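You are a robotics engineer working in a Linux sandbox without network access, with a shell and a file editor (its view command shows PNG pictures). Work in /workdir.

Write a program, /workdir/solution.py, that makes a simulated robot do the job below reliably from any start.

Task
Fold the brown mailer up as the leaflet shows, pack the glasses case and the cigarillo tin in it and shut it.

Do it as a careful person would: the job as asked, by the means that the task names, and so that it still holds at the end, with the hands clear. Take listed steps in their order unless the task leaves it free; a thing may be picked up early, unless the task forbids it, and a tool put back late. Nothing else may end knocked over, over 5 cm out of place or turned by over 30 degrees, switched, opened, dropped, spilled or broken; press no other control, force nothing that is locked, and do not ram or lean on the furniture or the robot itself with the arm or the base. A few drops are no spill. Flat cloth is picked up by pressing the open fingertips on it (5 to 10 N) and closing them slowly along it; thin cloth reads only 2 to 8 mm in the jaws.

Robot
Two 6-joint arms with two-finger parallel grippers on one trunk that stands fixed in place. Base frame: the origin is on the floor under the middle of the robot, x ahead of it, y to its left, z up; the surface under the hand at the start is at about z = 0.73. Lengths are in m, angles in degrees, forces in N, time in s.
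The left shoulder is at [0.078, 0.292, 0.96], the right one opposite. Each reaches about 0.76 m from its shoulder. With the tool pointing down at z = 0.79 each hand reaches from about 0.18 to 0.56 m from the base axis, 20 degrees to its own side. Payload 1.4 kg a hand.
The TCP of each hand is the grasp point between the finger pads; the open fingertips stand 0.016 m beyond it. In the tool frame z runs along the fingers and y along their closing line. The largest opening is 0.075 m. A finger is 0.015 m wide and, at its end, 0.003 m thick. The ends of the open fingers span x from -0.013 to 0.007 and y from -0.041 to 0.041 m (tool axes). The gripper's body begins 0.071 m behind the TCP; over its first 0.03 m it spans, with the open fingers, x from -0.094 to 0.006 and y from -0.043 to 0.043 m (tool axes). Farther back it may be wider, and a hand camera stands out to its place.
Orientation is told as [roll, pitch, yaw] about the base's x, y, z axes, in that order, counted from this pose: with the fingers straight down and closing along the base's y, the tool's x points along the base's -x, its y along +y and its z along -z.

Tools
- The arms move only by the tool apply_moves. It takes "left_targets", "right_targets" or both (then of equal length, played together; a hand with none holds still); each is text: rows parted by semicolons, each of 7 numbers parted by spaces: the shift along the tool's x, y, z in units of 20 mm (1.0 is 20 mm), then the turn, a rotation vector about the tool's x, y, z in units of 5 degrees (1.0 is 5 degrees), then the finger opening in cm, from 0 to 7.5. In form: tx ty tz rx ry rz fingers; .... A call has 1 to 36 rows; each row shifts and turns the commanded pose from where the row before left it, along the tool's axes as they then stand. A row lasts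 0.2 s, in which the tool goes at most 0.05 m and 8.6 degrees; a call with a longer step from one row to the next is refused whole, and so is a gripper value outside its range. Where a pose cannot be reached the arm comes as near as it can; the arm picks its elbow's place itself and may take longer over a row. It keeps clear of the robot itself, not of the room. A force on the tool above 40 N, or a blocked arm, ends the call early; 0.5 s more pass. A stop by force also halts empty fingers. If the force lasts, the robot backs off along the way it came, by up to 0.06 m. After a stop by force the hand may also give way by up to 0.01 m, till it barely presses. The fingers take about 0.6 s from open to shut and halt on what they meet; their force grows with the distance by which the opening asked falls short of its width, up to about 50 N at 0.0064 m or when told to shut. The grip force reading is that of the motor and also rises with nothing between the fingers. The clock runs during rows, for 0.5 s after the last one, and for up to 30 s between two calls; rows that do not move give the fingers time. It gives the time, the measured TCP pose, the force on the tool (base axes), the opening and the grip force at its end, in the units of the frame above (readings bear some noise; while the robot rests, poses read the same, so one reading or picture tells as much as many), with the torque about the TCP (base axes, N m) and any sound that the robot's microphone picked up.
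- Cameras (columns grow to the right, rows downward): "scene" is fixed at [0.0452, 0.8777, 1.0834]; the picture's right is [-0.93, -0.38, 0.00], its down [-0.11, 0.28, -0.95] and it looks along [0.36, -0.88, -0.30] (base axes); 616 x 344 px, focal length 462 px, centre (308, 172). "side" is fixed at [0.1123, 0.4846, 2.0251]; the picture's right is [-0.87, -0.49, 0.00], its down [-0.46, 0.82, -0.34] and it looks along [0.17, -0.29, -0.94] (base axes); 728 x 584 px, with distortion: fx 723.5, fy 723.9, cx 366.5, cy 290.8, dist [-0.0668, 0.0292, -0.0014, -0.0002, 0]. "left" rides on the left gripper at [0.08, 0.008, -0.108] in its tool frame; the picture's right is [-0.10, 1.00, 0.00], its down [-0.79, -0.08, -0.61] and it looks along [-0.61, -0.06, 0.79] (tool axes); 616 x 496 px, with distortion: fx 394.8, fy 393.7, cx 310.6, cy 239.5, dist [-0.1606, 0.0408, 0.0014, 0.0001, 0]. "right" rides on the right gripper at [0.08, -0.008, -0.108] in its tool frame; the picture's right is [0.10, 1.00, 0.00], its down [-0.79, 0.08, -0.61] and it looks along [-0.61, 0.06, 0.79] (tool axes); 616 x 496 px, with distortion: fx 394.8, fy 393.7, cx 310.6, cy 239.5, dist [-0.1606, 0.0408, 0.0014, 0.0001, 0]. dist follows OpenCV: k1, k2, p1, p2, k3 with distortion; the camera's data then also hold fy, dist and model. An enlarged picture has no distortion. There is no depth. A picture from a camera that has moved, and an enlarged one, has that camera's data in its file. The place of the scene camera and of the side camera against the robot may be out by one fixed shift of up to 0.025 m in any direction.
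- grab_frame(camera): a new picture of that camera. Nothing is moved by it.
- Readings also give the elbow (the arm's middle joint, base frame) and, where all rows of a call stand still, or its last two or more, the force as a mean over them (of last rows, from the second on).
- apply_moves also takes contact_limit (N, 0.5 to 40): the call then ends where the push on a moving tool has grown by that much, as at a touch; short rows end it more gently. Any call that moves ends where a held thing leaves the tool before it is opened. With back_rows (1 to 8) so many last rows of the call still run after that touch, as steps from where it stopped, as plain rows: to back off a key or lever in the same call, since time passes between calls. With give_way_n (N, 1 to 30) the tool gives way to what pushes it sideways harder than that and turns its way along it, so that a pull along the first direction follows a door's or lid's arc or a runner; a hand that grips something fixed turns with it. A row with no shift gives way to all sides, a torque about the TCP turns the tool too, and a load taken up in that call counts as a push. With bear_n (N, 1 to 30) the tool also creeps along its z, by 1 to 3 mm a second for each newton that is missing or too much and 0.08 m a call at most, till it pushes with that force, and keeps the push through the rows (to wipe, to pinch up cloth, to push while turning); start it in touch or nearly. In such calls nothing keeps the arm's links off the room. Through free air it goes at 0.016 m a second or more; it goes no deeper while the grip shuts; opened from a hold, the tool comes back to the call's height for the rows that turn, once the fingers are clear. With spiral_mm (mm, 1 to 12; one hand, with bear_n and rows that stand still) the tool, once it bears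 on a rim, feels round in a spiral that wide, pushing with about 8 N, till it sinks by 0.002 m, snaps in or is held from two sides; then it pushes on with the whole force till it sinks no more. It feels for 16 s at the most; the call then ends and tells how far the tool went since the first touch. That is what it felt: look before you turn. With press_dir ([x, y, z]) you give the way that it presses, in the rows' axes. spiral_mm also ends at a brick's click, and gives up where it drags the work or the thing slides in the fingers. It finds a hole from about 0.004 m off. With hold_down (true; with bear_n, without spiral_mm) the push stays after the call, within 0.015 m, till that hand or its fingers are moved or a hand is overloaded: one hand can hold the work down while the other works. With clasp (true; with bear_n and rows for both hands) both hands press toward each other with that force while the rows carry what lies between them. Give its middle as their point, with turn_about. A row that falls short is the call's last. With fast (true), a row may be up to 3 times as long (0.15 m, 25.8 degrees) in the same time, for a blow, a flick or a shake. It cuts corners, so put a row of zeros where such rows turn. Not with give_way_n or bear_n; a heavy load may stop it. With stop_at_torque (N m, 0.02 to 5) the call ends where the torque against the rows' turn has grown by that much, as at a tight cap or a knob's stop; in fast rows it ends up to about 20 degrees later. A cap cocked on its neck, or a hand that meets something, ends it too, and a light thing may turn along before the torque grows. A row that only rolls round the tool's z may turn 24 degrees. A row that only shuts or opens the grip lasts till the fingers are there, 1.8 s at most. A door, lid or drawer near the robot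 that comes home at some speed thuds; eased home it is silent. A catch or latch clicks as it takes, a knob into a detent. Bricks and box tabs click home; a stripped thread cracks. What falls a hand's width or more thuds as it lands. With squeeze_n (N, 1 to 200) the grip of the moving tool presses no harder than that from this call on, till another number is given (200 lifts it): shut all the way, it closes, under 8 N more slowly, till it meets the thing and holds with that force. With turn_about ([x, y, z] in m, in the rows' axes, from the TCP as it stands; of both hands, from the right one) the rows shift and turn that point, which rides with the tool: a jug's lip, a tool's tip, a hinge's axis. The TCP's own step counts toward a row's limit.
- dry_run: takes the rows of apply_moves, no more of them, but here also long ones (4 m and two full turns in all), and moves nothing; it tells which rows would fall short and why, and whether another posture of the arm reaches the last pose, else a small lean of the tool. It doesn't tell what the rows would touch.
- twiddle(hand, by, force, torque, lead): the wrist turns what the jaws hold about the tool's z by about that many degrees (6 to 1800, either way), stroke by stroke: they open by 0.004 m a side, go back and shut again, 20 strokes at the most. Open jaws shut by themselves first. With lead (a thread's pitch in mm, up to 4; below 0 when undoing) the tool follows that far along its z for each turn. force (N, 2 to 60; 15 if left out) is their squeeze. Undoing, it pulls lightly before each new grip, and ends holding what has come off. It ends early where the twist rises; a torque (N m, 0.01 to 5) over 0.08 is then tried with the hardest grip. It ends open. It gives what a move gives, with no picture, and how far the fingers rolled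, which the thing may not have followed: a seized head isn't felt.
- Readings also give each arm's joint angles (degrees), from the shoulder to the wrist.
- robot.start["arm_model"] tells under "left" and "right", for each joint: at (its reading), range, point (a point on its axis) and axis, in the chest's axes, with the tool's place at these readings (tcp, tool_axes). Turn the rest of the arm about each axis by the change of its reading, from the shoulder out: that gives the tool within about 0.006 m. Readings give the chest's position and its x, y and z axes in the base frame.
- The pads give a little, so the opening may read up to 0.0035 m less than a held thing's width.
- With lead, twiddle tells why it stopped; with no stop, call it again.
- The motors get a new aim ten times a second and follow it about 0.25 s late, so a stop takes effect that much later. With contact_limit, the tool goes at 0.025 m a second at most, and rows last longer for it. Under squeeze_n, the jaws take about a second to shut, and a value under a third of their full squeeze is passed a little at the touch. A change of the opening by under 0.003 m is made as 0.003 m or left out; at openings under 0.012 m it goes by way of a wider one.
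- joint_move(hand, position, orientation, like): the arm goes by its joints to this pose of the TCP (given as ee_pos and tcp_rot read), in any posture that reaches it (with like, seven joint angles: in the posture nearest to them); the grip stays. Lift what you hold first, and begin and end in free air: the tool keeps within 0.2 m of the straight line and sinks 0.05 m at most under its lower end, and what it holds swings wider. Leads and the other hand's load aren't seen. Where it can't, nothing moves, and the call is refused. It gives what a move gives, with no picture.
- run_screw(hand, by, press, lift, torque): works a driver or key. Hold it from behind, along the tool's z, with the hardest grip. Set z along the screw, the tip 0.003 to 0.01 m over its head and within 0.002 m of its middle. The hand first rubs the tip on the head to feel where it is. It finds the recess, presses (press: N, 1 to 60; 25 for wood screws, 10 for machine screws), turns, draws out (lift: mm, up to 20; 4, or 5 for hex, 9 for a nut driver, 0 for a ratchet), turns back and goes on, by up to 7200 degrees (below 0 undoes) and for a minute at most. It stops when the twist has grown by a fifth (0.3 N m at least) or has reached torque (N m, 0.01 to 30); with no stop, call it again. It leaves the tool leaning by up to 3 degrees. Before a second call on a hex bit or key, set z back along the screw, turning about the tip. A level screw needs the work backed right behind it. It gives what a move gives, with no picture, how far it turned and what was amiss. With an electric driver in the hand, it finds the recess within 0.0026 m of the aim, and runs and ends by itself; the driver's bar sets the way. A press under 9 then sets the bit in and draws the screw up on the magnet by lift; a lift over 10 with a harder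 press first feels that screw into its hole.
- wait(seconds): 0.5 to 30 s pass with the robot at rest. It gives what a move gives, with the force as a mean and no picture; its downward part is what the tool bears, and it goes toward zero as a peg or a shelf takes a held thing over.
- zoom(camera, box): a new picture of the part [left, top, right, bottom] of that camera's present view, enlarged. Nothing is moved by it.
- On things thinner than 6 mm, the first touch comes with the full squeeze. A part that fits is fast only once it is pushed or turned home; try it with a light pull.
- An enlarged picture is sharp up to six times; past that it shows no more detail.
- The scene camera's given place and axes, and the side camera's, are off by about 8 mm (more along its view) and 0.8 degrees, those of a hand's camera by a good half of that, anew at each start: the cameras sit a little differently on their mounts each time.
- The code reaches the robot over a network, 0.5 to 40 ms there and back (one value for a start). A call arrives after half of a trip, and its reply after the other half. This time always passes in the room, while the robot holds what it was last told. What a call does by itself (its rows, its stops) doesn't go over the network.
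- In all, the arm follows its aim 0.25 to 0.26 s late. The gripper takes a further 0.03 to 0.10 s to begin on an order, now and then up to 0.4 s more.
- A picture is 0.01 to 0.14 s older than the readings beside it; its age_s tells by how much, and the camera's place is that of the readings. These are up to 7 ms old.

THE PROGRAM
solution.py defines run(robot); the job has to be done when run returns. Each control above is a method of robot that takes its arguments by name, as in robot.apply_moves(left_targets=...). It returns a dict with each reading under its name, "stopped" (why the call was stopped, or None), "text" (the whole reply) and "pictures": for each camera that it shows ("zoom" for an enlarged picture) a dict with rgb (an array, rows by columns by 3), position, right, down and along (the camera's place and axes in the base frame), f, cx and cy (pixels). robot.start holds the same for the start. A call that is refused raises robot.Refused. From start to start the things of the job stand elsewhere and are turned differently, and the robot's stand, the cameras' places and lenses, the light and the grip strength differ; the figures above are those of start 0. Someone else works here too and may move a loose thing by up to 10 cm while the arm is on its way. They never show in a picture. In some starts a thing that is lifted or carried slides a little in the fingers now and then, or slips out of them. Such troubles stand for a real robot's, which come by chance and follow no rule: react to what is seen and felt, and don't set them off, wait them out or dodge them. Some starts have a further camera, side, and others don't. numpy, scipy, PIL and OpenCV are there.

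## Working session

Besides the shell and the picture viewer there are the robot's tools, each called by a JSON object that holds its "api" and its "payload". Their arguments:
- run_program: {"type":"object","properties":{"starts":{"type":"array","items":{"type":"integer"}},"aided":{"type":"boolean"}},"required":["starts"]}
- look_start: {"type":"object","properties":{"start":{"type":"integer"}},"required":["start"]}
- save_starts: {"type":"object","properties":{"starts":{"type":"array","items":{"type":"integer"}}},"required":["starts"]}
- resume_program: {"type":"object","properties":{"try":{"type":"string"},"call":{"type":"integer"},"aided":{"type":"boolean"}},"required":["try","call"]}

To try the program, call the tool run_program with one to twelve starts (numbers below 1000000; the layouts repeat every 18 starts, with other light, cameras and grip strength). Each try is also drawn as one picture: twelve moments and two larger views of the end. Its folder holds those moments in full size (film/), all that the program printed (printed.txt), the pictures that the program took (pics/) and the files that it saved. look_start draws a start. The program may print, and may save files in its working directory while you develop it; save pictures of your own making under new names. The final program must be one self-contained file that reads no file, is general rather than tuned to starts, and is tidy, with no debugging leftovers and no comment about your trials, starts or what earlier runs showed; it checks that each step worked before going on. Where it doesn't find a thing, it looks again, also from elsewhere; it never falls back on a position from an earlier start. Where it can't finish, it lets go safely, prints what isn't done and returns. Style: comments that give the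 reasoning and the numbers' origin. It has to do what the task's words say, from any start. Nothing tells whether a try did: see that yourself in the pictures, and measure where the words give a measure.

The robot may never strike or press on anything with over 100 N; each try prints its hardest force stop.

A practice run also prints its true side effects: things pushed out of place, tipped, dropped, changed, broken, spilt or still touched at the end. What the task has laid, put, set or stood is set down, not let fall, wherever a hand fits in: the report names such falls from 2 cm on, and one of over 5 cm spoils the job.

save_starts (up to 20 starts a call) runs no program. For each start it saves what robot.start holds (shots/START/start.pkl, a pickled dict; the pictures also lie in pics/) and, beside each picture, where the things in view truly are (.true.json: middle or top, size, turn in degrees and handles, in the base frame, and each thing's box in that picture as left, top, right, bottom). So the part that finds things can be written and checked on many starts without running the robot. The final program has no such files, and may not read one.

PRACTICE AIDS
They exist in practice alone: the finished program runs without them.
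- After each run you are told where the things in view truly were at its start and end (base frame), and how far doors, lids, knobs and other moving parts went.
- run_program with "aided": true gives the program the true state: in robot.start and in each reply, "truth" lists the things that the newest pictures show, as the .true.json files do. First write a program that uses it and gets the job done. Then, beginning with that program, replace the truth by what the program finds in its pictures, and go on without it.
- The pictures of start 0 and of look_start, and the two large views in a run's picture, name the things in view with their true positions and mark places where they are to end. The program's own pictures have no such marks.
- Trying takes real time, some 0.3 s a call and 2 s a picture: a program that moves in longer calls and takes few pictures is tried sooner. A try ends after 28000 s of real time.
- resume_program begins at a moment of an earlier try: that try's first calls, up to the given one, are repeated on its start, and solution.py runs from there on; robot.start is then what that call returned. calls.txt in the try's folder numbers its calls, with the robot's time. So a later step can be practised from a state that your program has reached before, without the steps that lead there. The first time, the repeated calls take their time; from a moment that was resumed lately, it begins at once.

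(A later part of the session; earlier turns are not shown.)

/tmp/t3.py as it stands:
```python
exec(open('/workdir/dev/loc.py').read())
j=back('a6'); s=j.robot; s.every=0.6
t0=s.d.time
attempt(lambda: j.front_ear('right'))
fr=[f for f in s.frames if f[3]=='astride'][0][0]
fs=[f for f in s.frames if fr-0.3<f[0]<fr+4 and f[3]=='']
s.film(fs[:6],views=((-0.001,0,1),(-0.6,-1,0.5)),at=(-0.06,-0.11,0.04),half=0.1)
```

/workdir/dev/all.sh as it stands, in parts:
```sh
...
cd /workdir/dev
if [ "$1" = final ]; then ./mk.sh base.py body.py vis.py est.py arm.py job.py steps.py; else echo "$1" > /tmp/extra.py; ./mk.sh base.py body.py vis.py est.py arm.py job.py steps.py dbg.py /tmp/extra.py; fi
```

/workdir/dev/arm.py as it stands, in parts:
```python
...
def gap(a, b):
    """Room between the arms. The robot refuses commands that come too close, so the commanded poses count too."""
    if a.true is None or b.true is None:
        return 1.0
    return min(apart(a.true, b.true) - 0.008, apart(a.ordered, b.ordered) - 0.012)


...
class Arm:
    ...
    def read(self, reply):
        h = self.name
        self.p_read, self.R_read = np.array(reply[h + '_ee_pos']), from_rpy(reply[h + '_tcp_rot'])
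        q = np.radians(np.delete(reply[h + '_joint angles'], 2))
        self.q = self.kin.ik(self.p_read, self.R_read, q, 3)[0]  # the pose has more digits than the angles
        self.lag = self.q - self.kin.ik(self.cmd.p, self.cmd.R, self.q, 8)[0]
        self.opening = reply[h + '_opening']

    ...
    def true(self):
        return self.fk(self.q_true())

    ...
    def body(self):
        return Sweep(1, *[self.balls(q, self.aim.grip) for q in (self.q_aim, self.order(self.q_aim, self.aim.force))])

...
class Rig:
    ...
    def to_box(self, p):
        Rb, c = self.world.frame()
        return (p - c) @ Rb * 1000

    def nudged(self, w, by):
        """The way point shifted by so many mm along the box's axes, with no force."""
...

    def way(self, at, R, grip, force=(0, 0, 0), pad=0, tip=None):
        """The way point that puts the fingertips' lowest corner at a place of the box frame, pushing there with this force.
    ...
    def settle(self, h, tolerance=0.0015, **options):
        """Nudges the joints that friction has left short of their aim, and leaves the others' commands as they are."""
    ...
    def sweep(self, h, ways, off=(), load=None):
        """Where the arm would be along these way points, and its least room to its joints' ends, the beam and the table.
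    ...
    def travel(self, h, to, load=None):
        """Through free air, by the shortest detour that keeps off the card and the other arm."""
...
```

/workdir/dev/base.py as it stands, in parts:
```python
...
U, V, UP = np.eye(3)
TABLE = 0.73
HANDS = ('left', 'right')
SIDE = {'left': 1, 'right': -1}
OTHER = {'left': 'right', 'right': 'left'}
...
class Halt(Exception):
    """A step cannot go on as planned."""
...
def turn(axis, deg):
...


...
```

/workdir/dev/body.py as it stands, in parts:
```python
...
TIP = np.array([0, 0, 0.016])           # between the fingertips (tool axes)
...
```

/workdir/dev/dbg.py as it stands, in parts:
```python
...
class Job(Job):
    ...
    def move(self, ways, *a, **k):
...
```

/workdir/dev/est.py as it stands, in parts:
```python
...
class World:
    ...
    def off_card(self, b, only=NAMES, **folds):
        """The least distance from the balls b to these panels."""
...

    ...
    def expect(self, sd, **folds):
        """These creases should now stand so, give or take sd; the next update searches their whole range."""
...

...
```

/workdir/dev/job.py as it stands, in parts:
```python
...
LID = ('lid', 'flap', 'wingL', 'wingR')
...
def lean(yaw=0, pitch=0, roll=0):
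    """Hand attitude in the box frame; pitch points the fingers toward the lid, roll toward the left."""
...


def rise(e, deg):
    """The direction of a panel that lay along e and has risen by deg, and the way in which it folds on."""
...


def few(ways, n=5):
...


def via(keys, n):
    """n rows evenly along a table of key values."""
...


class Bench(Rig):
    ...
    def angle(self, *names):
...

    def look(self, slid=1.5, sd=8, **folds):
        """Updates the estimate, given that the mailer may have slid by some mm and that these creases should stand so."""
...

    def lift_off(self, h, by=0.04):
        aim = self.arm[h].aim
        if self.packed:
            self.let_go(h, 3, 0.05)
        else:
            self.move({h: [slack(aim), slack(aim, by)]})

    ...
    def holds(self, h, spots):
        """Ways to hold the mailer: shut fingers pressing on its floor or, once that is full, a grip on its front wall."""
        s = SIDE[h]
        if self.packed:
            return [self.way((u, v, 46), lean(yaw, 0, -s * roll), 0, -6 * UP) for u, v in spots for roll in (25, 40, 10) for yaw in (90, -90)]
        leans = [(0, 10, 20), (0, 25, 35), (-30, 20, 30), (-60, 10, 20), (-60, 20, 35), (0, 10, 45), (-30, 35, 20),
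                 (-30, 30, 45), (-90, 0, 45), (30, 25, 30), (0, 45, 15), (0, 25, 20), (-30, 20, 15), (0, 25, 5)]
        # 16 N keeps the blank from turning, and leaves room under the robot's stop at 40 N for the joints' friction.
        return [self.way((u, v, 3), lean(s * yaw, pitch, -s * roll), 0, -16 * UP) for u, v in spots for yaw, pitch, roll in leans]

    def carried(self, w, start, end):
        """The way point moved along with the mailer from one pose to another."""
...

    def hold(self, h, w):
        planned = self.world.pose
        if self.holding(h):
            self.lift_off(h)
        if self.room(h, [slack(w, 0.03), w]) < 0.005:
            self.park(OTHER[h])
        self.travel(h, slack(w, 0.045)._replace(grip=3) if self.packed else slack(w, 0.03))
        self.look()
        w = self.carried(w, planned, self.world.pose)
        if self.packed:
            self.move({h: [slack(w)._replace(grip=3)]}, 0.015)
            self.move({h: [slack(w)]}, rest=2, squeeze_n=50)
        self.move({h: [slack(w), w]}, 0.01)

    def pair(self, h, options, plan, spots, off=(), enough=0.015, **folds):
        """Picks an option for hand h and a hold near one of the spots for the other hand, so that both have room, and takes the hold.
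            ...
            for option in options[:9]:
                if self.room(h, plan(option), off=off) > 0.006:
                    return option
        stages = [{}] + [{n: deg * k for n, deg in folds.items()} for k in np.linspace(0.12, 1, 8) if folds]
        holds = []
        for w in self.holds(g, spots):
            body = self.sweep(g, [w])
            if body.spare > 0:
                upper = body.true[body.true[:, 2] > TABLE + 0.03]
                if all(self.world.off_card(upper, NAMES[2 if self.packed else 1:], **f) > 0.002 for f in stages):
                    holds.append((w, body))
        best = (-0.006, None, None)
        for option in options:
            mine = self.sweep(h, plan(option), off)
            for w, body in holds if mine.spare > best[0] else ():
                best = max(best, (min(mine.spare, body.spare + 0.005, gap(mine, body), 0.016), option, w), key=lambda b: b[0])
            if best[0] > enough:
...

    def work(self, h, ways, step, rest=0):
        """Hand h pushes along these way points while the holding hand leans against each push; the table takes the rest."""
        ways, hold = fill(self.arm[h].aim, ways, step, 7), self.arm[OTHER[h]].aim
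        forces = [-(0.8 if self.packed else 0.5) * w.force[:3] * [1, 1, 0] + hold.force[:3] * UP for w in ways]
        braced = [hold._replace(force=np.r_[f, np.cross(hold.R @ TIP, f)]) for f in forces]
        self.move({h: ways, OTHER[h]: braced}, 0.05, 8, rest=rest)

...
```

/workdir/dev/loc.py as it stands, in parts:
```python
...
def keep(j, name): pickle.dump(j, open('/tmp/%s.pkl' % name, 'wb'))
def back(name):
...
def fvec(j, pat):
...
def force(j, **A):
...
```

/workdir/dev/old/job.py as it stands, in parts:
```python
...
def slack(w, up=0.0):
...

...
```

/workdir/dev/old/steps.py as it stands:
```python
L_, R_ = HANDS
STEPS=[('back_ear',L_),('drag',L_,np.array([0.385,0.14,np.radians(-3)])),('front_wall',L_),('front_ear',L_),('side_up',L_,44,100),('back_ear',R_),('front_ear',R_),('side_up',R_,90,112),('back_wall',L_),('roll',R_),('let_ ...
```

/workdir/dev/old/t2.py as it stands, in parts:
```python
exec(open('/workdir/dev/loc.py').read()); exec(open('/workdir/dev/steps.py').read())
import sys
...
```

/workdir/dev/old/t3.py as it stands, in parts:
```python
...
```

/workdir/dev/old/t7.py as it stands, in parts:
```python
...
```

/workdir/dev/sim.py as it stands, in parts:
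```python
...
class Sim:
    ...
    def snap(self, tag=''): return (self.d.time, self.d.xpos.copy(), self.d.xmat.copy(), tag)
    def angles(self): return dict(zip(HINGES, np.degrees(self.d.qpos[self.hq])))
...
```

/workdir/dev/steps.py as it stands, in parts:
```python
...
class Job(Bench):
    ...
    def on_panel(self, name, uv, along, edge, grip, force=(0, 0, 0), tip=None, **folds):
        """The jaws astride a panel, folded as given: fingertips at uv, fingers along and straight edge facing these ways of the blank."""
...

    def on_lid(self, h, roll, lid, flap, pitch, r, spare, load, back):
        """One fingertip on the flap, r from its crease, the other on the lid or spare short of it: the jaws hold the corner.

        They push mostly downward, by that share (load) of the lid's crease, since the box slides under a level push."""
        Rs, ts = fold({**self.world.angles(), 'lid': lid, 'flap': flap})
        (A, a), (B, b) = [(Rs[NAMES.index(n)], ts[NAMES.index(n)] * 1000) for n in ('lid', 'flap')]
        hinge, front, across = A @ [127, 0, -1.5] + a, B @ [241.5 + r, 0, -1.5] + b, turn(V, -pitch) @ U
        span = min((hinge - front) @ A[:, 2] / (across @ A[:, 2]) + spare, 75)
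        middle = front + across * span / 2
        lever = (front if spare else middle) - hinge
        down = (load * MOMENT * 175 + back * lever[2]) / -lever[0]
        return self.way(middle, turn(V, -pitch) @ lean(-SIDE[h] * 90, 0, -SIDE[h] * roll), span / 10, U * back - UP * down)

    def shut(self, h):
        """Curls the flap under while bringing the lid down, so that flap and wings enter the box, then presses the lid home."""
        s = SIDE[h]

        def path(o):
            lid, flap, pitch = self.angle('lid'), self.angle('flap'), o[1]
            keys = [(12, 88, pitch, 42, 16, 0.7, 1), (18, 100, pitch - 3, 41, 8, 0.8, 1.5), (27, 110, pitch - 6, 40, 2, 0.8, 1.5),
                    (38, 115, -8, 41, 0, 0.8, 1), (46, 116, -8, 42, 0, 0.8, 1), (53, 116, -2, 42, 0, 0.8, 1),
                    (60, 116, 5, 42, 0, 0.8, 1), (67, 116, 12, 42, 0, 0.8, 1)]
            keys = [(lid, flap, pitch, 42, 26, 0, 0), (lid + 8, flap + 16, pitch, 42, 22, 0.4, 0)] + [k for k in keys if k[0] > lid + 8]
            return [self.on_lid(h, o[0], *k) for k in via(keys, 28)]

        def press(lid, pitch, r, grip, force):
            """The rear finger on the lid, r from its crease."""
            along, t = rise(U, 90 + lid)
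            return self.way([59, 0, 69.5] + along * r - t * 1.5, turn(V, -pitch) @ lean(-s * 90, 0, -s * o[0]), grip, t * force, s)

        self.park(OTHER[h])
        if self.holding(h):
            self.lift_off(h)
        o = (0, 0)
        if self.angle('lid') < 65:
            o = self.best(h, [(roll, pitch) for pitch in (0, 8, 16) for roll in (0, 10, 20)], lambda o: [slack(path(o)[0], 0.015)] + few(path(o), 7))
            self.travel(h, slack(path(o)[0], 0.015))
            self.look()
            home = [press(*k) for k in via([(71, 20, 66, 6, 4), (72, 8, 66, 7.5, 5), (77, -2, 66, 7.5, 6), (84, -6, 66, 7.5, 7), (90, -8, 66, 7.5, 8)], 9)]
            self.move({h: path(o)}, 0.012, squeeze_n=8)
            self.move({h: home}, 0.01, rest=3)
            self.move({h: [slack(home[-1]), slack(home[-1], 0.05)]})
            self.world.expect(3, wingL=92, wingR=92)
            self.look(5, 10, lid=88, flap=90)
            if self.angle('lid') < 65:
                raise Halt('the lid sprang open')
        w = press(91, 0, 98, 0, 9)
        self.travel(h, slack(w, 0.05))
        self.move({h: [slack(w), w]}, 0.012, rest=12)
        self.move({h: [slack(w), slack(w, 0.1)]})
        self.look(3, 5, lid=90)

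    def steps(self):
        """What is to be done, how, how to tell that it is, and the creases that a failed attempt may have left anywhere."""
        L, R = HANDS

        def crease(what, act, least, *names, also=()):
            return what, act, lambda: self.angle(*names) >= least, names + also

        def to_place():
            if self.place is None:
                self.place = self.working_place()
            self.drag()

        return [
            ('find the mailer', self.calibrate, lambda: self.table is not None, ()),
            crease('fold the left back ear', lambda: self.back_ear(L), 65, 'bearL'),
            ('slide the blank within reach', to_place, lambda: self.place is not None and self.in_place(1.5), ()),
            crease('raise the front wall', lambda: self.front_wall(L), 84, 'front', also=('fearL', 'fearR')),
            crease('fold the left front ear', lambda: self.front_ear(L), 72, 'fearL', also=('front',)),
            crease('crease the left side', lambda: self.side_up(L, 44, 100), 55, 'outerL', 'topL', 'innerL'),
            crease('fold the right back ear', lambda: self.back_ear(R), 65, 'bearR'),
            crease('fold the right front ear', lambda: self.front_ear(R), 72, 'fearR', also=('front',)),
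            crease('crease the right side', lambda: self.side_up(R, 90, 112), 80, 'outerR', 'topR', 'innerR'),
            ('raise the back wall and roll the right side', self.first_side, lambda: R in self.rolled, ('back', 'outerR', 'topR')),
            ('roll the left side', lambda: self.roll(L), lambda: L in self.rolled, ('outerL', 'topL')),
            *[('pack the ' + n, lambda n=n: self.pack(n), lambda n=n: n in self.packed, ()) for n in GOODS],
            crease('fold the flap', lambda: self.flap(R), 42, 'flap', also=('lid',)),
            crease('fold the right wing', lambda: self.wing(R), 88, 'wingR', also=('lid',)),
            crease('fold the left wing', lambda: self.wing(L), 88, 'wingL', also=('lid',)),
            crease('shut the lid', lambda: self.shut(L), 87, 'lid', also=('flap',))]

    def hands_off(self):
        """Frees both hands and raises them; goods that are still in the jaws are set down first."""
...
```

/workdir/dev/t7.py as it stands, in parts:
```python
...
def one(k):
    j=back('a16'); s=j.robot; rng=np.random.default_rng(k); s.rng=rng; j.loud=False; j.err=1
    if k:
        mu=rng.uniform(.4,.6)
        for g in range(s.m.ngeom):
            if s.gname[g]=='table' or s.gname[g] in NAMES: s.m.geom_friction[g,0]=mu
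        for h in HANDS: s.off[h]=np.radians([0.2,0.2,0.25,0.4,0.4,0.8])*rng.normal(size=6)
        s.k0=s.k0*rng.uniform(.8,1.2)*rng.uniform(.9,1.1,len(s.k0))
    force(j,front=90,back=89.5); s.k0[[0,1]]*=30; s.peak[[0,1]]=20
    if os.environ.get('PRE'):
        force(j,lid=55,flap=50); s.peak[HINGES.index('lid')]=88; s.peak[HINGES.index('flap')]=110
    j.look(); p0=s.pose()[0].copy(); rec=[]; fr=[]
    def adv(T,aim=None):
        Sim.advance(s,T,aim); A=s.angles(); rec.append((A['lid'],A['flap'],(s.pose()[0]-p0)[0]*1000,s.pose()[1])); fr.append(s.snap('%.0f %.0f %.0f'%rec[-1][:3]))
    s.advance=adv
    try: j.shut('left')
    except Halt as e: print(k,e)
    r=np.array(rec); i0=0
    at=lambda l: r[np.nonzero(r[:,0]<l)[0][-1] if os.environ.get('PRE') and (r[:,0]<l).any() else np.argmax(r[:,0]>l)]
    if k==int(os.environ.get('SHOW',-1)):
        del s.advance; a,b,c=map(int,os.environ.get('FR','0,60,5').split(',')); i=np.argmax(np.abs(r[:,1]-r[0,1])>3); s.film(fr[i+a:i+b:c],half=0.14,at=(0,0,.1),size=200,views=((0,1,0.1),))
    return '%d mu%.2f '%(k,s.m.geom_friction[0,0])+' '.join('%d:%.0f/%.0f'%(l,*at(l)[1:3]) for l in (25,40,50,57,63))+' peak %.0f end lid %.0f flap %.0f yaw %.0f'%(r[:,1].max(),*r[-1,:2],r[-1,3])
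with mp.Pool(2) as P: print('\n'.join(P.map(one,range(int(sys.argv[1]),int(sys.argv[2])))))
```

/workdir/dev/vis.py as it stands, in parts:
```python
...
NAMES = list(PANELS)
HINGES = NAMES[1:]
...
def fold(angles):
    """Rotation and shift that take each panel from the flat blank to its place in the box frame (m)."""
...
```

```bash
cd /workdir/dev; python3 - <<'E'
s=open('job.py').read()
s=s.replace('''        """Ways to hold the mailer: shut fingers pressing on its floor or, once that is full, a grip on its front wall."""
        s = SIDE[h]
''','''        """Ways to hold the mailer: shut fingers pressing on its floor, a grip on its front wall, or a stop behind its back wall."""
        s = SIDE[h]
        if spots[0][0] > 59:
            return [self.way((u, v, 0), turn(V, tilt) @ lean(-s * 60, 0, -s * roll), 0, -8 * UP)
                    for u, v in spots for tilt in (25, 18) for roll in (50, 42, 57)]
''')
s=s.replace('''        self.travel(h, slack(w, 0.045)._replace(grip=3) if self.packed else slack(w, 0.03))
        self.look()
        w = self.carried(w, planned, self.world.pose)
        if self.packed:
''','''        on_wall = w.p[2] > TABLE + 0.04
        self.travel(h, slack(w, 0.045)._replace(grip=3) if on_wall else slack(w, 0.03))
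        self.look()
        w = self.carried(w, planned, self.world.pose)
        if on_wall:
''')
open('job.py','w').write(s)
s=open('steps.py').read()
a=s.index('    def shut(self, h):'); b=s.index('    def steps(self):')
s=s[:a]+'''    def shut(self, h):
        """Curls the flap under until it rests on the wings, brings the lid down so that all three enter the box, and presses it home."""
        s = SIDE[h]

        def path(o):
            lid, flap, pitch = self.angle('lid'), self.angle('flap'), o[1]
            if lid < 15:
                keys = [(lid + 7, flap + 16, pitch, 42, 18, 0.4, 0), (lid + 11, 88, pitch, 42, 9, 0.7, 1),
                        (lid + 16, 102, pitch - 3, 42, 3, 0.8, 1.5), (lid + 22, 114, pitch - 6, 42, 0, 0.9, 1.5),
                        (38, 117, -7, 42, 0, 0.9, 1.5), (46, 117, -6, 42, 0, 0.9, 2)]
            else:  # the lid has been bent before: below 57 degrees the flap's end still passes over the front wall
                low = min(lid, 50)
                keys = [(lid, 70, 8, 44, 26, 0, 1), (low + 2, 85, 10, 45, 20, 0, 2.4), (low, 100, 6, 44, 9, 0, 3.5), (low, 117, -2, 42, 0, 0.2, 4)]
            keys = [(lid, flap, pitch, 42, 26, 0, 0)] + keys + [(54, 117, 0, 42, 0, 0.9, 2.5), (62, 117, 8, 42, 0, 0.9, 2.5)]
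            return [self.on_lid(h, o[0], *k) for k in via(keys, 28)]

        def press(lid, pitch, r, grip, force):
            """The rear finger on the lid, r from its crease."""
            along, t = rise(U, 90 + lid)
            return self.way([59, 0, 69.5] + along * r - t * 1.5, turn(V, -pitch) @ lean(-s * 90, 0, -s * o[0]), grip, -force * UP, s)

        o = (20, 0)
        if self.angle('lid') < 65:
            o = self.pair(h, [(roll, pitch) for pitch in (0, 8, 16) for roll in (10, 20, 30)],
                          lambda o: [slack(path(o)[0], 0.015)] + few(path(o), 7), [(65, -s * 60), (65, -s * 75)])
            self.travel(h, slack(path(o)[0], 0.015))
            self.look()
            home = [press(*k) for k in via([(65, 6, 41, 7.2, 6), (70, -2, 42, 7.5, 8), (80, -6, 43, 7.5, 11), (91, -8, 44, 7.5, 13)], 9)]
            self.move({h: path(o)}, 0.012, squeeze_n=8)
            self.move({h: home}, 0.01, rest=5)
            self.move({h: [slack(home[-1]), slack(home[-1], 0.05)]})
            self.world.expect(3, wingL=92, wingR=92)
            self.look(5, 10, lid=88, flap=90)
            if self.angle('lid') < 65:
                raise Halt('the lid sprang open')
        w = press(91, 0, 98, 0, 9)
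        self.travel(h, slack(w, 0.05))
        self.move({h: [slack(w), w]}, 0.012, rest=12)
        self.move({h: [slack(w), slack(w, 0.1)]})
        self.look(3, 5, lid=90)

'''+s[b:]
open('steps.py','w').write(s)
E
SHOW=2 FR=0,48,4 python3 t7.py 0 6; PRE=1 python3 t7.py 0 6
```

```text
1 the lid sprang open
2 the lid sprang open
4 the lid sprang open
0 the lid sprang open
3 the lid sprang open
5 the lid sprang open
0 mu0.50 25:116/-6 40:116/-1 50:115/1 57:104/3 63:85/3 peak 117 end lid 51 flap 66 yaw -3
1 mu0.50 25:115/2 40:117/6 50:117/8 57:103/9 63:88/9 peak 117 end lid 50 flap 65 yaw -10
2 mu0.45 25:115/-0 40:116/6 50:110/10 57:101/10 63:91/9 peak 117 end lid 49 flap 66 yaw -9
3 mu0.42 25:117/-14 40:115/-5 50:116/-2 57:105/0 63:88/-0 peak 117 end lid 51 flap 66 yaw -4
4 mu0.59 25:117/-2 40:115/3 50:115/6 57:103/8 63:85/8 peak 117 end lid 51 flap 66 yaw -4
5 mu0.56 25:115/-4 40:54/-0 50:54/-0 57:54/-0 63:54/-0 peak 117 end lid 7 flap 64 yaw -3
0 mu0.50 25:33/-2 40:33/-2 50:33/-2 57:33/-2 63:33/-2 peak 35 end lid 89 flap 29 yaw -3
1 mu0.50 25:39/-4 40:39/-4 50:39/-4 57:39/-4 63:39/-4 peak 48 end lid 79 flap 39 yaw -1
2 mu0.45 25:8/0 40:8/0 50:8/0 57:8/0 63:8/0 peak 31 end lid 78 flap 31 yaw -4
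3 mu0.42 25:42/-5 40:42/-5 50:42/-5 57:42/-5 63:42/-5 peak 53 end lid 85 flap 53 yaw -53
4 mu0.59 25:35/-1 40:35/-1 50:35/-1 57:35/-1 63:35/-1 peak 63 end lid 81 flap 63 yaw -47
5 mu0.56 25:32/-2 40:32/-2 50:32/-2 57:32/-2 63:32/-2 peak 47 end lid 84 flap 40 yaw -3
```

```bash
cd /workdir/dev; SHOW=0 FR=14,38,2 python3 t7.py 0 1
```

```text
0 the lid sprang open
0 mu0.50 25:116/-6 40:116/-1 50:115/1 57:104/3 63:85/3 peak 117 end lid 51 flap 66 yaw -3
```

View /workdir/pics/a.png

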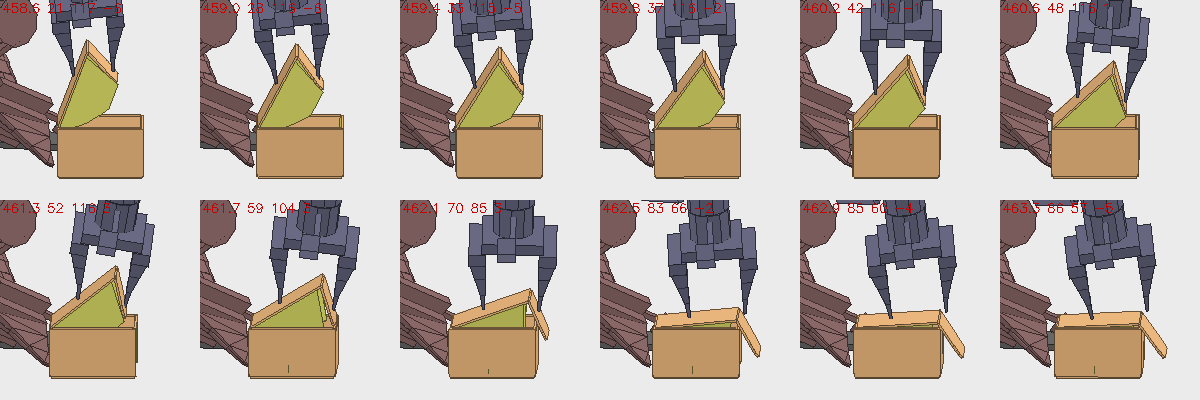

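```bash
cd /workdir/dev; python3 - <<'E'
s=open('steps.py').read()
a=s.index('    def on_lid(self'); b=s.index('    def steps(self):')
s=s[:a]+'''    def on_lid(self, h, roll, lid, flap, pitch, r, spare, back, down):
        """One fingertip on the flap, r from its crease, the other on the lid or spare short of it, pushing back and down so hard."""
        Rs, ts = fold({**self.world.angles(), 'lid': lid, 'flap': flap})
        (A, a), (B, b) = [(Rs[NAMES.index(n)], ts[NAMES.index(n)] * 1000) for n in ('lid', 'flap')]
        hinge, front, across = A @ [127, 0, -1.5] + a, B @ [241.5 + r, 0, -1.5] + b, turn(V, -pitch) @ U
        span = min((hinge - front) @ A[:, 2] / (across @ A[:, 2]) + spare, 75)
        return self.way(front + across * span / 2, turn(V, -pitch) @ lean(-SIDE[h] * 90, 0, -SIDE[h] * roll), span / 10, U * back - UP * down)

    def shut(self, h):
        """Curls the flap under until it rests on the wings, brings the lid down so that all three enter the box, and presses it home."""
        s = SIDE[h]

        def path(o):
            """The forces are those of the two creases on the fingers. The front finger guides the flap in from just over the front wall."""
            lid, flap, pitch = self.angle('lid'), self.angle('flap'), o[1]
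            if lid < 15:
                keys = [(lid + 7, flap + 16, pitch, 42, 18, 0, 2), (lid + 11, 88, pitch, 40, 9, 0.7, 4),
                        (lid + 16, 102, pitch - 3, 38, 2, 1, 5), (lid + 22, 114, pitch - 6, 37, 0, 1, 5),
                        (38, 117, -6, 38, 0, 1.5, 5), (46, 117, -4, 40, 0, 1.5, 6)]
            else:  # the lid has been bent before: below 57 degrees the flap's end still passes over the front wall
                low = min(lid, 48)
                keys = [(lid, 70, 8, 44, 26, 1, 0.3), (low + 2, 85, 10, 45, 20, 2.4, 0.7), (low, 100, 6, 44, 9, 3.5, 0.8),
                        (low, 117, -2, 42, 0, 4, 2)]
            keys = [(lid, flap, pitch, 42, 26, 0, 0), *keys, (54, 117, 2, 41, 0, 2, 6), (62, 117, 10, 41, 0, 2.5, 6),
                    (70, 117, 10, 33, 0, 3, 7), (78, 108, 4, 16, 0, 2, 9), (85, 98, 0, 4, 2, 1, 11)]
            return [self.on_lid(h, o[0], *k) for k in via(keys, 3 * len(keys) - 2)]

        def press(r, grip, force):
            """The rear finger on the shut lid, r from its crease."""
            return self.way((59 - r, 0, 70), turn(V, grip) @ lean(-s * 90, 0, -s * o[0]), grip, -force * UP, s)

        o = (20, 0)
        if self.angle('lid') < 65:
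            o = self.pair(h, [(roll, pitch) for pitch in (0, 8, 16) for roll in (10, 20, 30)],
                          lambda o: [slack(path(o)[0], 0.015)] + few(path(o), 7), [(62.5, -s * 60), (62.5, -s * 75)])
            self.travel(h, slack(path(o)[0], 0.015))
            self.look()
            self.move({h: path(o) + [press(45, 7.5, 13)]}, 0.012, rest=6, squeeze_n=10)
            self.lift_off(h)
            self.world.expect(3, wingL=92, wingR=92)
            self.look(5, 10, lid=88, flap=90)
            if self.angle('lid') < 65:
                raise Halt('the lid sprang open')
        w = press(98, 0, 9)
        self.travel(h, slack(w, 0.05))
        self.move({h: [slack(w), w]}, 0.012, rest=12)
        self.move({h: [slack(w), slack(w, 0.1)]})
        self.look(3, 5, lid=90)

'''+s[b:]
s=s.replace("            self.lift_off(h)\n            self.world.expect(3, wingL=92","            self.move({h: [slack(press(45, 7.5, 0), up) for up in (0, 0.05)]})\n            self.world.expect(3, wingL=92")
open('steps.py','w').write(s)
s=open('t7.py').read()
s=s.replace("force(j,lid=55,flap=50); s.peak[HINGES.index('lid')]=88; s.peak[HINGES.index('flap')]=110","force(j,lid=30); force(j,lid=55,flap=55); s.peak[HINGES.index('lid')]=88; s.peak[HINGES.index('flap')]=115; print(round(s.angles()['lid']),round(s.angles()['flap']),end=' ')")
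s=s.replace("(25,40,50,57,63)","(25,45,54,60,66)")
open('t7.py','w').write(s)
E
SHOW=0 FR=14,38,2 python3 t7.py 0 8; PRE=1 python3 t7.py 0 2
```

```text
1 the lid sprang open
5 the lid sprang open
6 the lid sprang open
0 mu0.50 25:116/-8 45:116/-4 54:115/-3 60:114/-1 66:114/0 peak 117 end lid 78 flap 98 yaw -4
1 mu0.50 25:98/-1 45:86/1 54:77/2 60:73/3 66:71/3 peak 99 end lid 53 flap 56 yaw -9
2 mu0.45 25:116/-4 45:115/1 54:114/2 60:112/4 66:115/5 peak 117 end lid 75 flap 100 yaw -10
3 mu0.42 25:116/-16 45:115/-8 54:115/-6 60:115/-6 66:114/-5 peak 116 end lid 78 flap 98 yaw -4
4 mu0.59 25:115/-2 45:115/0 54:115/1 60:115/2 66:116/3 peak 117 end lid 76 flap 98 yaw -4
5 mu0.56 25:96/-7 45:84/-7 54:75/-6 60:71/-5 66:68/-4 peak 100 end lid 53 flap 56 yaw -3
6 mu0.51 25:98/-11 45:88/-11 54:84/-10 60:79/-9 66:76/-7 peak 101 end lid 52 flap 56 yaw -4
7 mu0.53 25:116/-7 45:116/-5 54:116/-5 60:116/-5 66:105/-1 peak 116 end lid 77 flap 98 yaw -5
96 19 79 37 0 mu0.50 25:22/10 45:22/10 54:35/41 60:37/70 66:37/70 peak 49 end lid 58 flap 37 yaw 8
1 mu0.50 25:16/-1 45:16/-1 54:16/-1 60:16/-1 66:16/-1 peak 39 end lid 72 flap 38 yaw 103
```

```bash
cd /workdir/dev; cat > /tmp/x.py <<'E'
import re
s=open('/workdir/dev/t7.py').read()
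s=re.sub(r"    if os.environ.get\('PRE'\):\n.*\n","",s)
s=s.replace("j=back('a16')","j=back('pre' if os.environ.get('PRE') else 'a16')").replace("    force(j,front=90,back=89.5); s.k0[[0,1]]*=30; s.peak[[0,1]]=20\n","    if not os.environ.get('PRE'): force(j,front=90,back=89.5); s.k0[[0,1]]*=30; s.peak[[0,1]]=20\n")
s=s.replace("    r=np.array(rec); i0=0\n","    r=np.array(rec)\n    if os.environ.get('KEEP'): del s.advance; j.hands_off(); keep(j,'pre'); return ''\n")
s=s.replace("except Halt as e: print(k,e)","except Halt as e: pass")
open('/workdir/dev/t7.py','w').write(s)
E
python3 /tmp/x.py; KEEP=1 python3 t7.py 5 6
python3 - <<'E'
s=open('/workdir/dev/steps.py').read()
a=s.index("                keys = [(lid + 7, flap + 16"); b=s.index("            else:  # the lid has been bent")
s=s[:a]+'''                keys = [(lid + 7, flap + 16, pitch, 42, 22, 0, 2), (lid + 10, 90, pitch, 40, 18, 1.2, 4.5),
                        (lid + 11, 105, pitch, 38, 16, 2.6, 6), (lid + 12, 117, pitch - 3, 38, 14, 4, 6.5),
                        (lid + 15, 117, pitch - 6, 38, 0, 3.5, 7), (26, 117, pitch - 7, 38, 0, 2.5, 7.5),
                        (38, 117, -6, 38, 0, 3.5, 7.5), (46, 117, -3, 40, 0, 4, 8)]
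'''+s[b:]
s=s.replace("(54, 117, 2, 41, 0, 2, 6), (62, 117, 10, 41, 0, 2.5, 6),\n                    (70, 117, 10, 33, 0, 3, 7)","(54, 117, 3, 41, 0, 4, 7.5), (62, 117, 10, 41, 0, 3.5, 7),\n                    (70, 117, 10, 33, 0, 3, 7.5)")
open('/workdir/dev/steps.py','w').write(s)
E
python3 t7.py 0 8; PRE=1 python3 t7.py 0 6
```

```text
0 mu0.50 25:116/-6 45:116/1 54:116/2 60:113/3 66:109/4 peak 117 end lid 78 flap 98 yaw -5
1 mu0.50 25:115/1 45:117/6 54:115/7 60:112/9 66:106/9 peak 117 end lid 78 flap 98 yaw -11
2 mu0.45 25:116/-0 45:116/4 54:116/4 60:116/4 66:114/4 peak 117 end lid 74 flap 100 yaw -10
3 mu0.42 25:116/-11 45:115/-2 54:116/1 60:111/2 66:107/3 peak 117 end lid 78 flap 98 yaw -7
4 mu0.59 25:116/-0 45:117/4 54:116/7 60:116/7 66:116/7 peak 117 end lid 76 flap 99 yaw -5
5 mu0.56 25:115/-6 45:116/-2 54:116/0 60:112/2 66:108/3 peak 117 end lid 92 flap 87 yaw -5
6 mu0.51 25:117/-8 45:115/-3 54:116/-1 60:108/1 66:102/1 peak 117 end lid 74 flap 100 yaw -5
7 mu0.53 25:116/-4 45:115/1 54:115/3 60:114/4 66:108/5 peak 117 end lid 77 flap 99 yaw -6
0 mu0.56 25:54/-0 45:54/-0 54:55/-7 60:55/-7 66:55/-7 peak 85 end lid 53 flap 55 yaw -12
1 mu0.50 25:54/-0 45:54/-0 54:55/-3 60:55/-3 66:55/-3 peak 80 end lid 53 flap 55 yaw -13
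2 mu0.45 25:54/-0 45:54/-0 54:55/-4 60:55/-4 66:55/-4 peak 81 end lid 52 flap 55 yaw -15
3 mu0.42 25:54/-0 45:54/-0 54:55/-8 60:55/-8 66:55/-8 peak 81 end lid 54 flap 55 yaw -16
4 mu0.59 25:54/0 45:54/0 54:56/9 60:56/9 66:56/9 peak 83 end lid 53 flap 56 yaw -13
5 mu0.56 25:54/-0 45:54/-0 54:55/-6 60:55/-6 66:55/-6 peak 80 end lid 53 flap 55 yaw -13
```

```bash
cd /workdir/dev; PRE=1 SHOW=0 FR=0,24,2 python3 t7.py 0 1
```

```text
0 mu0.56 25:54/-0 45:54/-0 54:55/-7 60:55/-7 66:55/-7 peak 85 end lid 53 flap 55 yaw -12
```

View /workdir/pics/a.png

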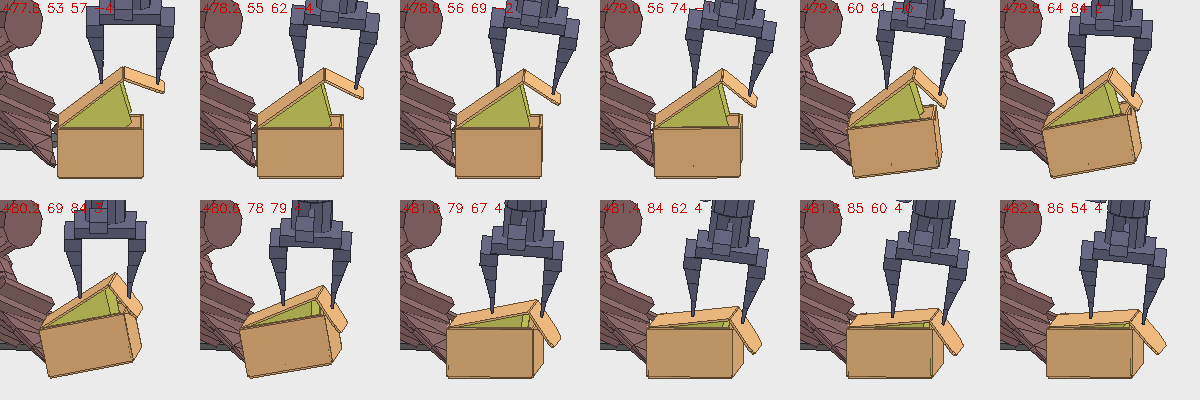

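```bash
cd /workdir/dev; cat > /tmp/x.py <<'E'
exec(open('/workdir/dev/loc.py').read())
j=back('a16'); s=j.robot; force(j,front=90,back=89.5); j.err=0; j.look()
keys=[(0,55,0,42,26,0,0),(12,117,-3,38,14,4,6.5),(26,117,-7,38,0,2.5,7.5),(46,117,-3,40,0,4,8),(62,117,10,41,0,3.5,7),(85,98,0,4,2,1,11),(53,55,8,44,26,0,0),(50,85,10,45,20,2.4,.7)]
h,g='left','right'
mine={(r,dv):j.sweep(h,[j.nudged(w,V*dv)._replace(force=w.force) for w in [j.on_lid(h,r,*k) for k in keys]]) for r in (10,20,30,40) for dv in (0,-20)}
out=[]
for u in (-25,):
  for yaw in (0,20,40,-20,-40):
    for pitch in (0,15,30):
      for roll in (30,40,50,60):
        w=j.way((u,-95,71),lean(yaw,pitch,roll),0,-14*UP); b=j.sweep(g,[w])
        if b.spare<=0: continue
        c=min(j.world.off_card(b.true,LID,lid=l,flap=f) for l,f in ((0,55),(15,116),(35,116),(55,55),(55,85),(55,116),(70,116)))
        out.append((round(1000*b.spare),round(c*1000),yaw,pitch,roll,[round(1000*min(m.spare,gap(m,b))) for m in mine.values()]))
print(list(mine))
for o in sorted(out,key=lambda o:-min(o[0],o[1]+15,max(o[5][1::2])))[:12]: print(o)
E
python3 /tmp/x.py
```

```text
[(10, 0), (10, -20), (20, 0), (20, -20), (30, 0), (30, -20), (40, 0), (40, -20)]
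(60, 9, 0, 0, 60, [21, 20, 28, 29, 34, 37, 38, 43])
(24, 9, 0, 15, 50, [21, 20, 28, 29, 34, 37, 38, 43])
(24, 9, 0, 15, 60, [21, 20, 28, 29, 34, 37, 38, 43])
(61, 8, 0, 0, 50, [21, 18, 28, 29, 34, 37, 38, 43])
(26, 8, 0, 15, 40, [21, 11, 28, 27, 34, 37, 38, 43])
(64, 8, 20, 0, 60, [21, 20, 28, 29, 34, 37, 38, 43])
(28, 8, 40, 15, 60, [21, 9, 28, 25, 34, 37, 38, 43])
(60, 8, -20, 0, 60, [21, 20, 28, 29, 34, 37, 38, 43])
(68, 7, 0, 0, 30, [5, -15, 22, 2, 34, 22, 38, 42])
(64, 7, 0, 0, 40, [21, 2, 28, 20, 34, 37, 38, 43])
(29, 7, 0, 15, 30, [13, -5, 28, 10, 34, 27, 38, 43])
(67, 7, 20, 0, 50, [21, 6, 28, 23, 34, 37, 38, 43])
```

```bash
cd /workdir/dev; python3 - <<'E'
s=open('job.py').read()
a=s.index('        """Ways to hold the mailer: shut'); b=s.index('        if self.packed:\n            return [self.way((u, v, 46)')
s=s[:a]+'''        """Ways to hold the mailer: shut fingers pressing on its floor or on a side wall's ridge, or a grip on its front wall."""
        s = SIDE[h]
        if abs(spots[0][1]) > 90:
            return [self.way((u, v, 71), lean(0, pitch, -s * roll), 0, -13 * UP) for u, v in spots for pitch in (0, 15) for roll in (50, 58)]
'''+s[b:]
s=s.replace('''        on_wall = w.p[2] > TABLE + 0.04
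        self.travel(h, slack(w, 0.045)._replace(grip=3) if on_wall else slack(w, 0.03))
        self.look()
        w = self.carried(w, planned, self.world.pose)
        if on_wall:
            self.move({h: [slack(w)._replace(grip=3)]}, 0.015)
            self.move({h: [slack(w)]}, rest=2, squeeze_n=50)
''','''        self.travel(h, slack(w, 0.045)._replace(grip=3) if self.on_front_wall(w) else slack(w, 0.03))
        self.look()
        w = self.carried(w, planned, self.world.pose)
        if self.on_front_wall(w):
            self.move({h: [slack(w)._replace(grip=3)]}, 0.015)
            self.move({h: [slack(w)]}, rest=2, squeeze_n=50)
        elif self.packed:  # the ridge is only 7 mm wide
            self.move({h: [slack(w, 0.005)]}, 0.015)
            self.settle(h, 0.001)
''')
s=s.replace('''    def lift_off(self, h, by=0.04):
        aim = self.arm[h].aim
        if self.packed:
''','''    def on_front_wall(self, w):
        return self.packed and self.to_box(w.p)[0] < -50

    def lift_off(self, h, by=0.04):
        aim = self.arm[h].aim
        if self.on_front_wall(aim):
''')
s=s.replace("upper = body.true[body.true[:, 2] > TABLE + 0.03]","upper = body.true[(body.true[:, 2] > TABLE + 0.03) & (np.linalg.norm(body.true[:, :3] - w.p, axis=1) > 0.025)]")
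open('job.py','w').write(s)
s=open('steps.py').read()
s=s.replace("[(62.5, -s * 60), (62.5, -s * 75)]","[(-25, -s * 95.5)]")
s=s.replace("A @ [127, 0, -1.5] + a, B @ [241.5 + r, 0, -1.5] + b","A @ [127, 0, -1.5] + a, B @ [241.5 + r, -SIDE[h] * 20, -1.5] + b")
s=s.replace("return self.way((59 - r, 0, 70),","return self.way((59 - r, -s * 20, 70),")
s=s.replace("for pitch in (0, 8, 16) for roll in (10, 20, 30)","for pitch in (0, 8, 16) for roll in (20, 30)")
open('steps.py','w').write(s)
E
python3 t7.py 0 8; PRE=1 python3 t7.py 0 6
```

```text
0 mu0.50 25:115/-3 45:116/-1 54:115/0 60:116/1 66:116/1 peak 117 end lid 92 flap 87 yaw -1
1 mu0.50 25:115/-2 45:115/-0 54:115/1 60:115/2 66:107/3 peak 117 end lid 89 flap 90 yaw -1
2 mu0.45 25:116/-5 45:116/-5 54:116/-5 60:117/-4 66:93/-4 peak 117 end lid 85 flap 93 yaw 1
3 mu0.42 25:116/-9 45:116/-8 54:115/-6 60:115/-6 66:116/-6 peak 117 end lid 47 flap 77 yaw -6
4 mu0.59 25:115/0 45:116/1 54:116/1 60:116/1 66:117/2 peak 118 end lid 76 flap 98 yaw 2
5 mu0.56 25:116/1 45:116/2 54:115/3 60:115/4 66:106/5 peak 117 end lid 92 flap 87 yaw -1
6 mu0.51 25:115/3 45:115/5 54:115/7 60:116/7 66:105/8 peak 117 end lid 66 flap 103 yaw -0
7 mu0.53 25:115/1 45:117/2 54:115/3 60:115/4 66:106/4 peak 117 end lid 77 flap 99 yaw 1
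0 mu0.56 25:54/-0 45:54/-0 54:55/6 60:55/6 66:55/6 peak 90 end lid 53 flap 55 yaw -6
1 mu0.50 25:54/-0 45:54/-0 54:55/4 60:55/4 66:55/4 peak 85 end lid 53 flap 55 yaw -10
2 mu0.45 25:54/-0 45:54/-0 54:55/5 60:55/5 66:55/5 peak 87 end lid 52 flap 55 yaw -13
3 mu0.42 25:54/-0 45:54/-0 54:55/1 60:55/1 66:55/1 peak 90 end lid 54 flap 55 yaw -13
4 mu0.59 25:54/0 45:54/0 54:84/1 60:55/5 66:55/5 peak 93 end lid 54 flap 55 yaw -7
5 mu0.56 25:54/-0 45:54/-0 54:55/6 60:55/6 66:55/6 peak 83 end lid 53 flap 55 yaw -8
```

```bash
cd /workdir/dev; PRE=1 SHOW=0 FR=2,26,2 python3 t7.py 0 1; cp ../pics/a.png ../pics/b.png;  SHOW=3 FR=34,94,5 python3 t7.py 3 4; python3 -c "
import cv2,numpy as np
cv2.imwrite('/workdir/pics/a.png',np.vstack([cv2.imread('/workdir/pics/b.png'),cv2.imread('/workdir/pics/a.png')]))"
```

```text
0 mu0.56 25:54/-0 45:54/-0 54:55/6 60:55/6 66:55/6 peak 90 end lid 53 flap 55 yaw -6
3 mu0.42 25:116/-9 45:116/-8 54:115/-6 60:115/-6 66:116/-6 peak 117 end lid 47 flap 77 yaw -6
```

View /workdir/pics/a.png

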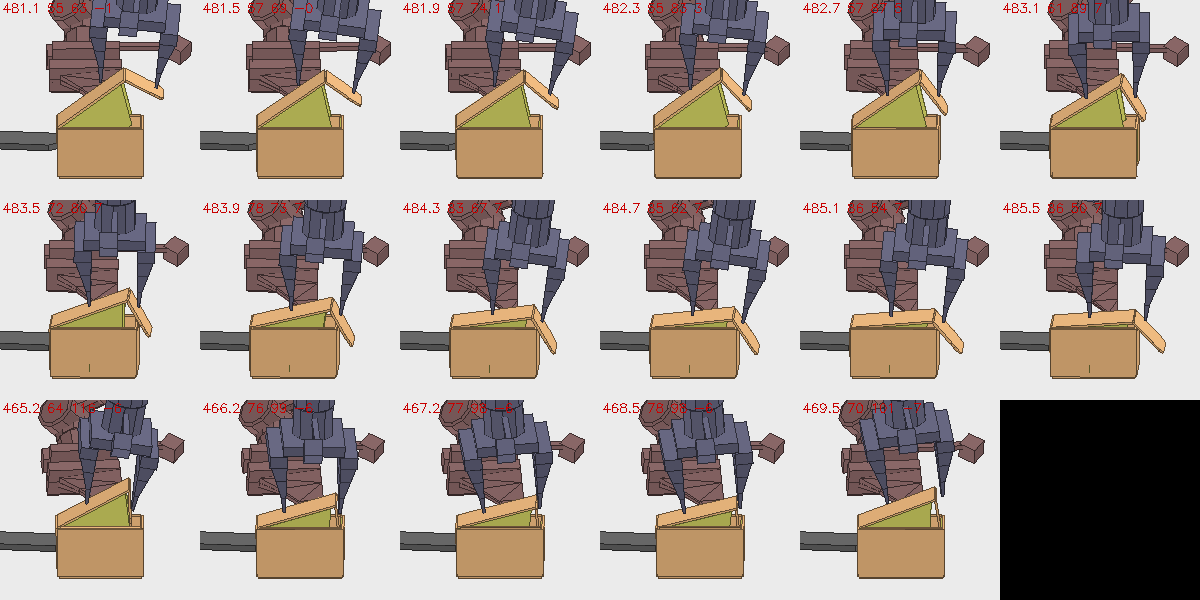

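```bash
cd /workdir/dev; python3 - <<'E'
s=open('/workdir/dev/steps.py').read()
a=s.index("                low = min(lid, 48)"); b=s.index("            keys = [(lid, flap, pitch, 42, 26, 0, 0)")
s=s[:a]+'''                low = min(lid, 50)
                keys = [(lid, 70, 14, 48, 40, 1, 0.3), (low + 2, 85, 22, 50, 40, 2.4, 0.7), (low, 100, 24, 50, 40, 3.5, 0.8),
                        (low, 120, 24, 48, 40, 5, 1), (low + 2, 120, 14, 44, 6, 5, 2)]
'''+s[b:]
s=s.replace("            self.move({h: path(o) + [press(45, 7.5, 13)]}, 0.012, rest=6, squeeze_n=10)","            self.work(h, path(o) + [press(45, 7.5, 13)], 0.012, rest=6, squeeze_n=10)")
open('/workdir/dev/steps.py','w').write(s)
s=open('/workdir/dev/job.py').read()
s=s.replace("def work(self, h, ways, step, rest=0):","def work(self, h, ways, step, rest=0, **options):").replace("0.05, 8, rest=rest)","0.05, 8, rest=rest, **options)")
open('/workdir/dev/job.py','w').write(s)
s=open('/workdir/dev/t7.py').read()
s=s.replace("fr.append(s.snap('%.0f %.0f %.0f'%rec[-1][:3]))","fr.append(s.snap('%.0f %.0f %.0f'%rec[-1][:3])); con.append(fvec(j,os.environ.get('CON','zzz')))").replace("rec=[]; fr=[]","rec=[]; fr=[]; con=[]")
s=s.replace("    if k==int(os.environ.get('SHOW',-1)):","    if os.environ.get('CON'): print(r[:,0].max().round(), con[r[:,0].argmax()][:900])\n    if k==int(os.environ.get('SHOW',-1)):")
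open('/workdir/dev/t7.py','w').write(s)
E
python3 t7.py 0 8; PRE=1 python3 t7.py 0 6; CON=/ python3 t7.py 3 4
```

```text
0 mu0.50 25:115/-3 45:116/-3 54:115/-2 60:115/-1 66:116/-1 peak 117 end lid 87 flap 91 yaw -1
1 mu0.50 25:115/-2 45:115/-1 54:115/1 60:115/1 66:110/2 peak 117 end lid 91 flap 88 yaw -4
2 mu0.45 25:116/-12 45:116/-12 54:116/-12 60:116/-12 66:94/-12 peak 117 end lid 90 flap 90 yaw -0
3 mu0.42 25:116/-9 45:117/-9 54:116/-9 60:116/-9 66:116/-8 peak 117 end lid 77 flap 98 yaw -3
4 mu0.59 25:115/0 45:116/2 54:116/3 60:116/3 66:116/3 peak 117 end lid 53 flap 72 yaw 0
5 mu0.56 25:117/1 45:117/0 54:115/0 60:114/1 66:113/2 peak 117 end lid 92 flap 87 yaw -1
6 mu0.51 25:115/3 45:115/5 54:115/7 60:115/7 66:104/8 peak 117 end lid 63 flap 104 yaw -3
7 mu0.53 25:117/1 45:117/3 54:116/4 60:115/5 66:111/5 peak 117 end lid 90 flap 90 yaw -2
0 mu0.56 25:54/-0 45:54/-0 54:56/10 60:56/10 66:56/10 peak 105 end lid 52 flap 56 yaw -11
1 mu0.50 25:54/-0 45:54/-0 54:61/-2 60:54/29 66:54/29 peak 95 end lid 56 flap 54 yaw -21
2 mu0.45 25:54/-0 45:54/-0 54:58/-5 60:54/24 66:54/24 peak 100 end lid 55 flap 54 yaw -19
3 mu0.42 25:54/-0 45:54/-0 54:60/-7 60:55/35 66:55/35 peak 103 end lid 58 flap 55 yaw -10
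4 mu0.59 25:54/0 45:54/0 54:56/8 60:56/8 66:56/8 peak 104 end lid 53 flap 56 yaw -8
5 mu0.56 25:54/-0 45:54/-0 54:56/-1 60:56/-1 66:56/-1 peak 101 end lid 54 flap 56 yaw -9
93.0 table/base [ 41. 101.  -0.] F[ 1.5  0.7 -6.8]; table/base [ 52. -93.  -0.] F[ 2.1  0.5 -5.2]; table/base [-64. -99.  -0.] F[  2.2  -0.2 -19.2]; base/flap [-69.  58.   3.] F[-0.3 -0.  -4.8]; base/flap [-63. -62.   3.] F[-0.3 -0.  -4.8]; base/case [-67.  61.   3.] F[-0.  -0.  -0.3]; base/case [-44. -72.   3.] F[ 0.  -0.  -0.3]; base/case [  7. -63.   3.] F[ 0.  -0.  -0.3]; base/case [-15.  70.   3.] F[-0.  -0.  -0.3]; front/flap [-72.  57.   3.] F[-1.  -0.1 -0.4]; front/flap [-66. -62.   3.] F[-1.  -0.1 -0.4]; fearL/outerL [-26.  97.   5.] F[ 0.  -0.1  0.1]; fearL/innerL [-72.  91.  67.] F[-0.   0.7 -0. ]; fearR/outerR [-15. -96.   5.] F[-0.   0.2  0.1]; fearR/innerR [-62. -96.  67.] F[-0.  -0.4 -0.3]; lid/left_fp0 [-44. -19.  66.] F[  2.6   0.7 -14.3]; flap/innerL [-70.  80.  31.] F[-1.1  0.   0.2]; flap/innerR [-61. -84.  30.] F[-1.4 -0.2  0.2]; bearL/innerL [39. 97. 67.] F[-0.1  0.3 -0.
3 mu0.42 25:116/-9 45:117/-9 54:116/-9 60:116/-9 66:116/-8 peak 117 end lid 77 flap 98 yaw -3
```

```bash
cd /workdir/dev; cat > /tmp/x.py <<'E'
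exec(open('/workdir/dev/loc.py').read())
j=back('pre'); j.err=0; j.look()
for h in HANDS:
  s=SIDE[h]; g=OTHER[h]; b=j.sweep(g,[j.holds(g,[(-25,-s*95.5)])[0]])
  for slant in (90,78,66,54,42,30):
    D=turn(UP,s*slant); o=[]
    for lid in (54,35,15,-5,-22):
        w=j.on_panel('flap',(263.5,s*45),D@-U,D@V*s,0,(0,0,0),TIP,lid=lid,flap=55); m=j.sweep(h,[w]); o.append((round(m.spare*1000),round(gap(m,b)*1000)))
    print(h,slant,round(b.spare*1000),o)
E
python3 /tmp/x.py
```

```text
left 90 29 [(-1028, 1000), (-1558, 1000), (-1435, 1000), (-1273, 1000), (-1193, 1000)]
left 78 29 [(-1024, 1000), (-1521, 1000), (-1355, 1000), (-1236, 1000), (-1147, 1000)]
left 66 29 [(-1060, 1000), (-1488, 1000), (-1208, 1000), (-1103, 1000), (-1058, 1000)]
left 54 29 [(-1537, 1000), (-1231, 1000), (1, 167), (4, 172), (10, 174)]
left 42 29 [(-1185, 1000), (-1396, 1000), (-5, 166), (33, 172), (35, 173)]
left 30 29 [(-1065, 1000), (-1556, 1000), (-1008, 1000), (43, 151), (51, 155)]
right 90 50 [(-1093, 1000), (-1025, 1000), (11, 168), (30, 173), (42, 175)]
right 78 50 [(-1154, 1000), (-1033, 1000), (24, 168), (60, 173), (84, 175)]
right 66 50 [(-1181, 1000), (-1025, 1000), (40, 167), (87, 172), (118, 175)]
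right 54 50 [(-1173, 1000), (-1005, 1000), (47, 167), (103, 172), (134, 174)]
right 42 50 [(-1153, 1000), (-51, 150), (56, 165), (121, 172), (138, 173)]
right 30 50 [(-1136, 1000), (-50, 144), (61, 133), (123, 147), (107, 162)]
```

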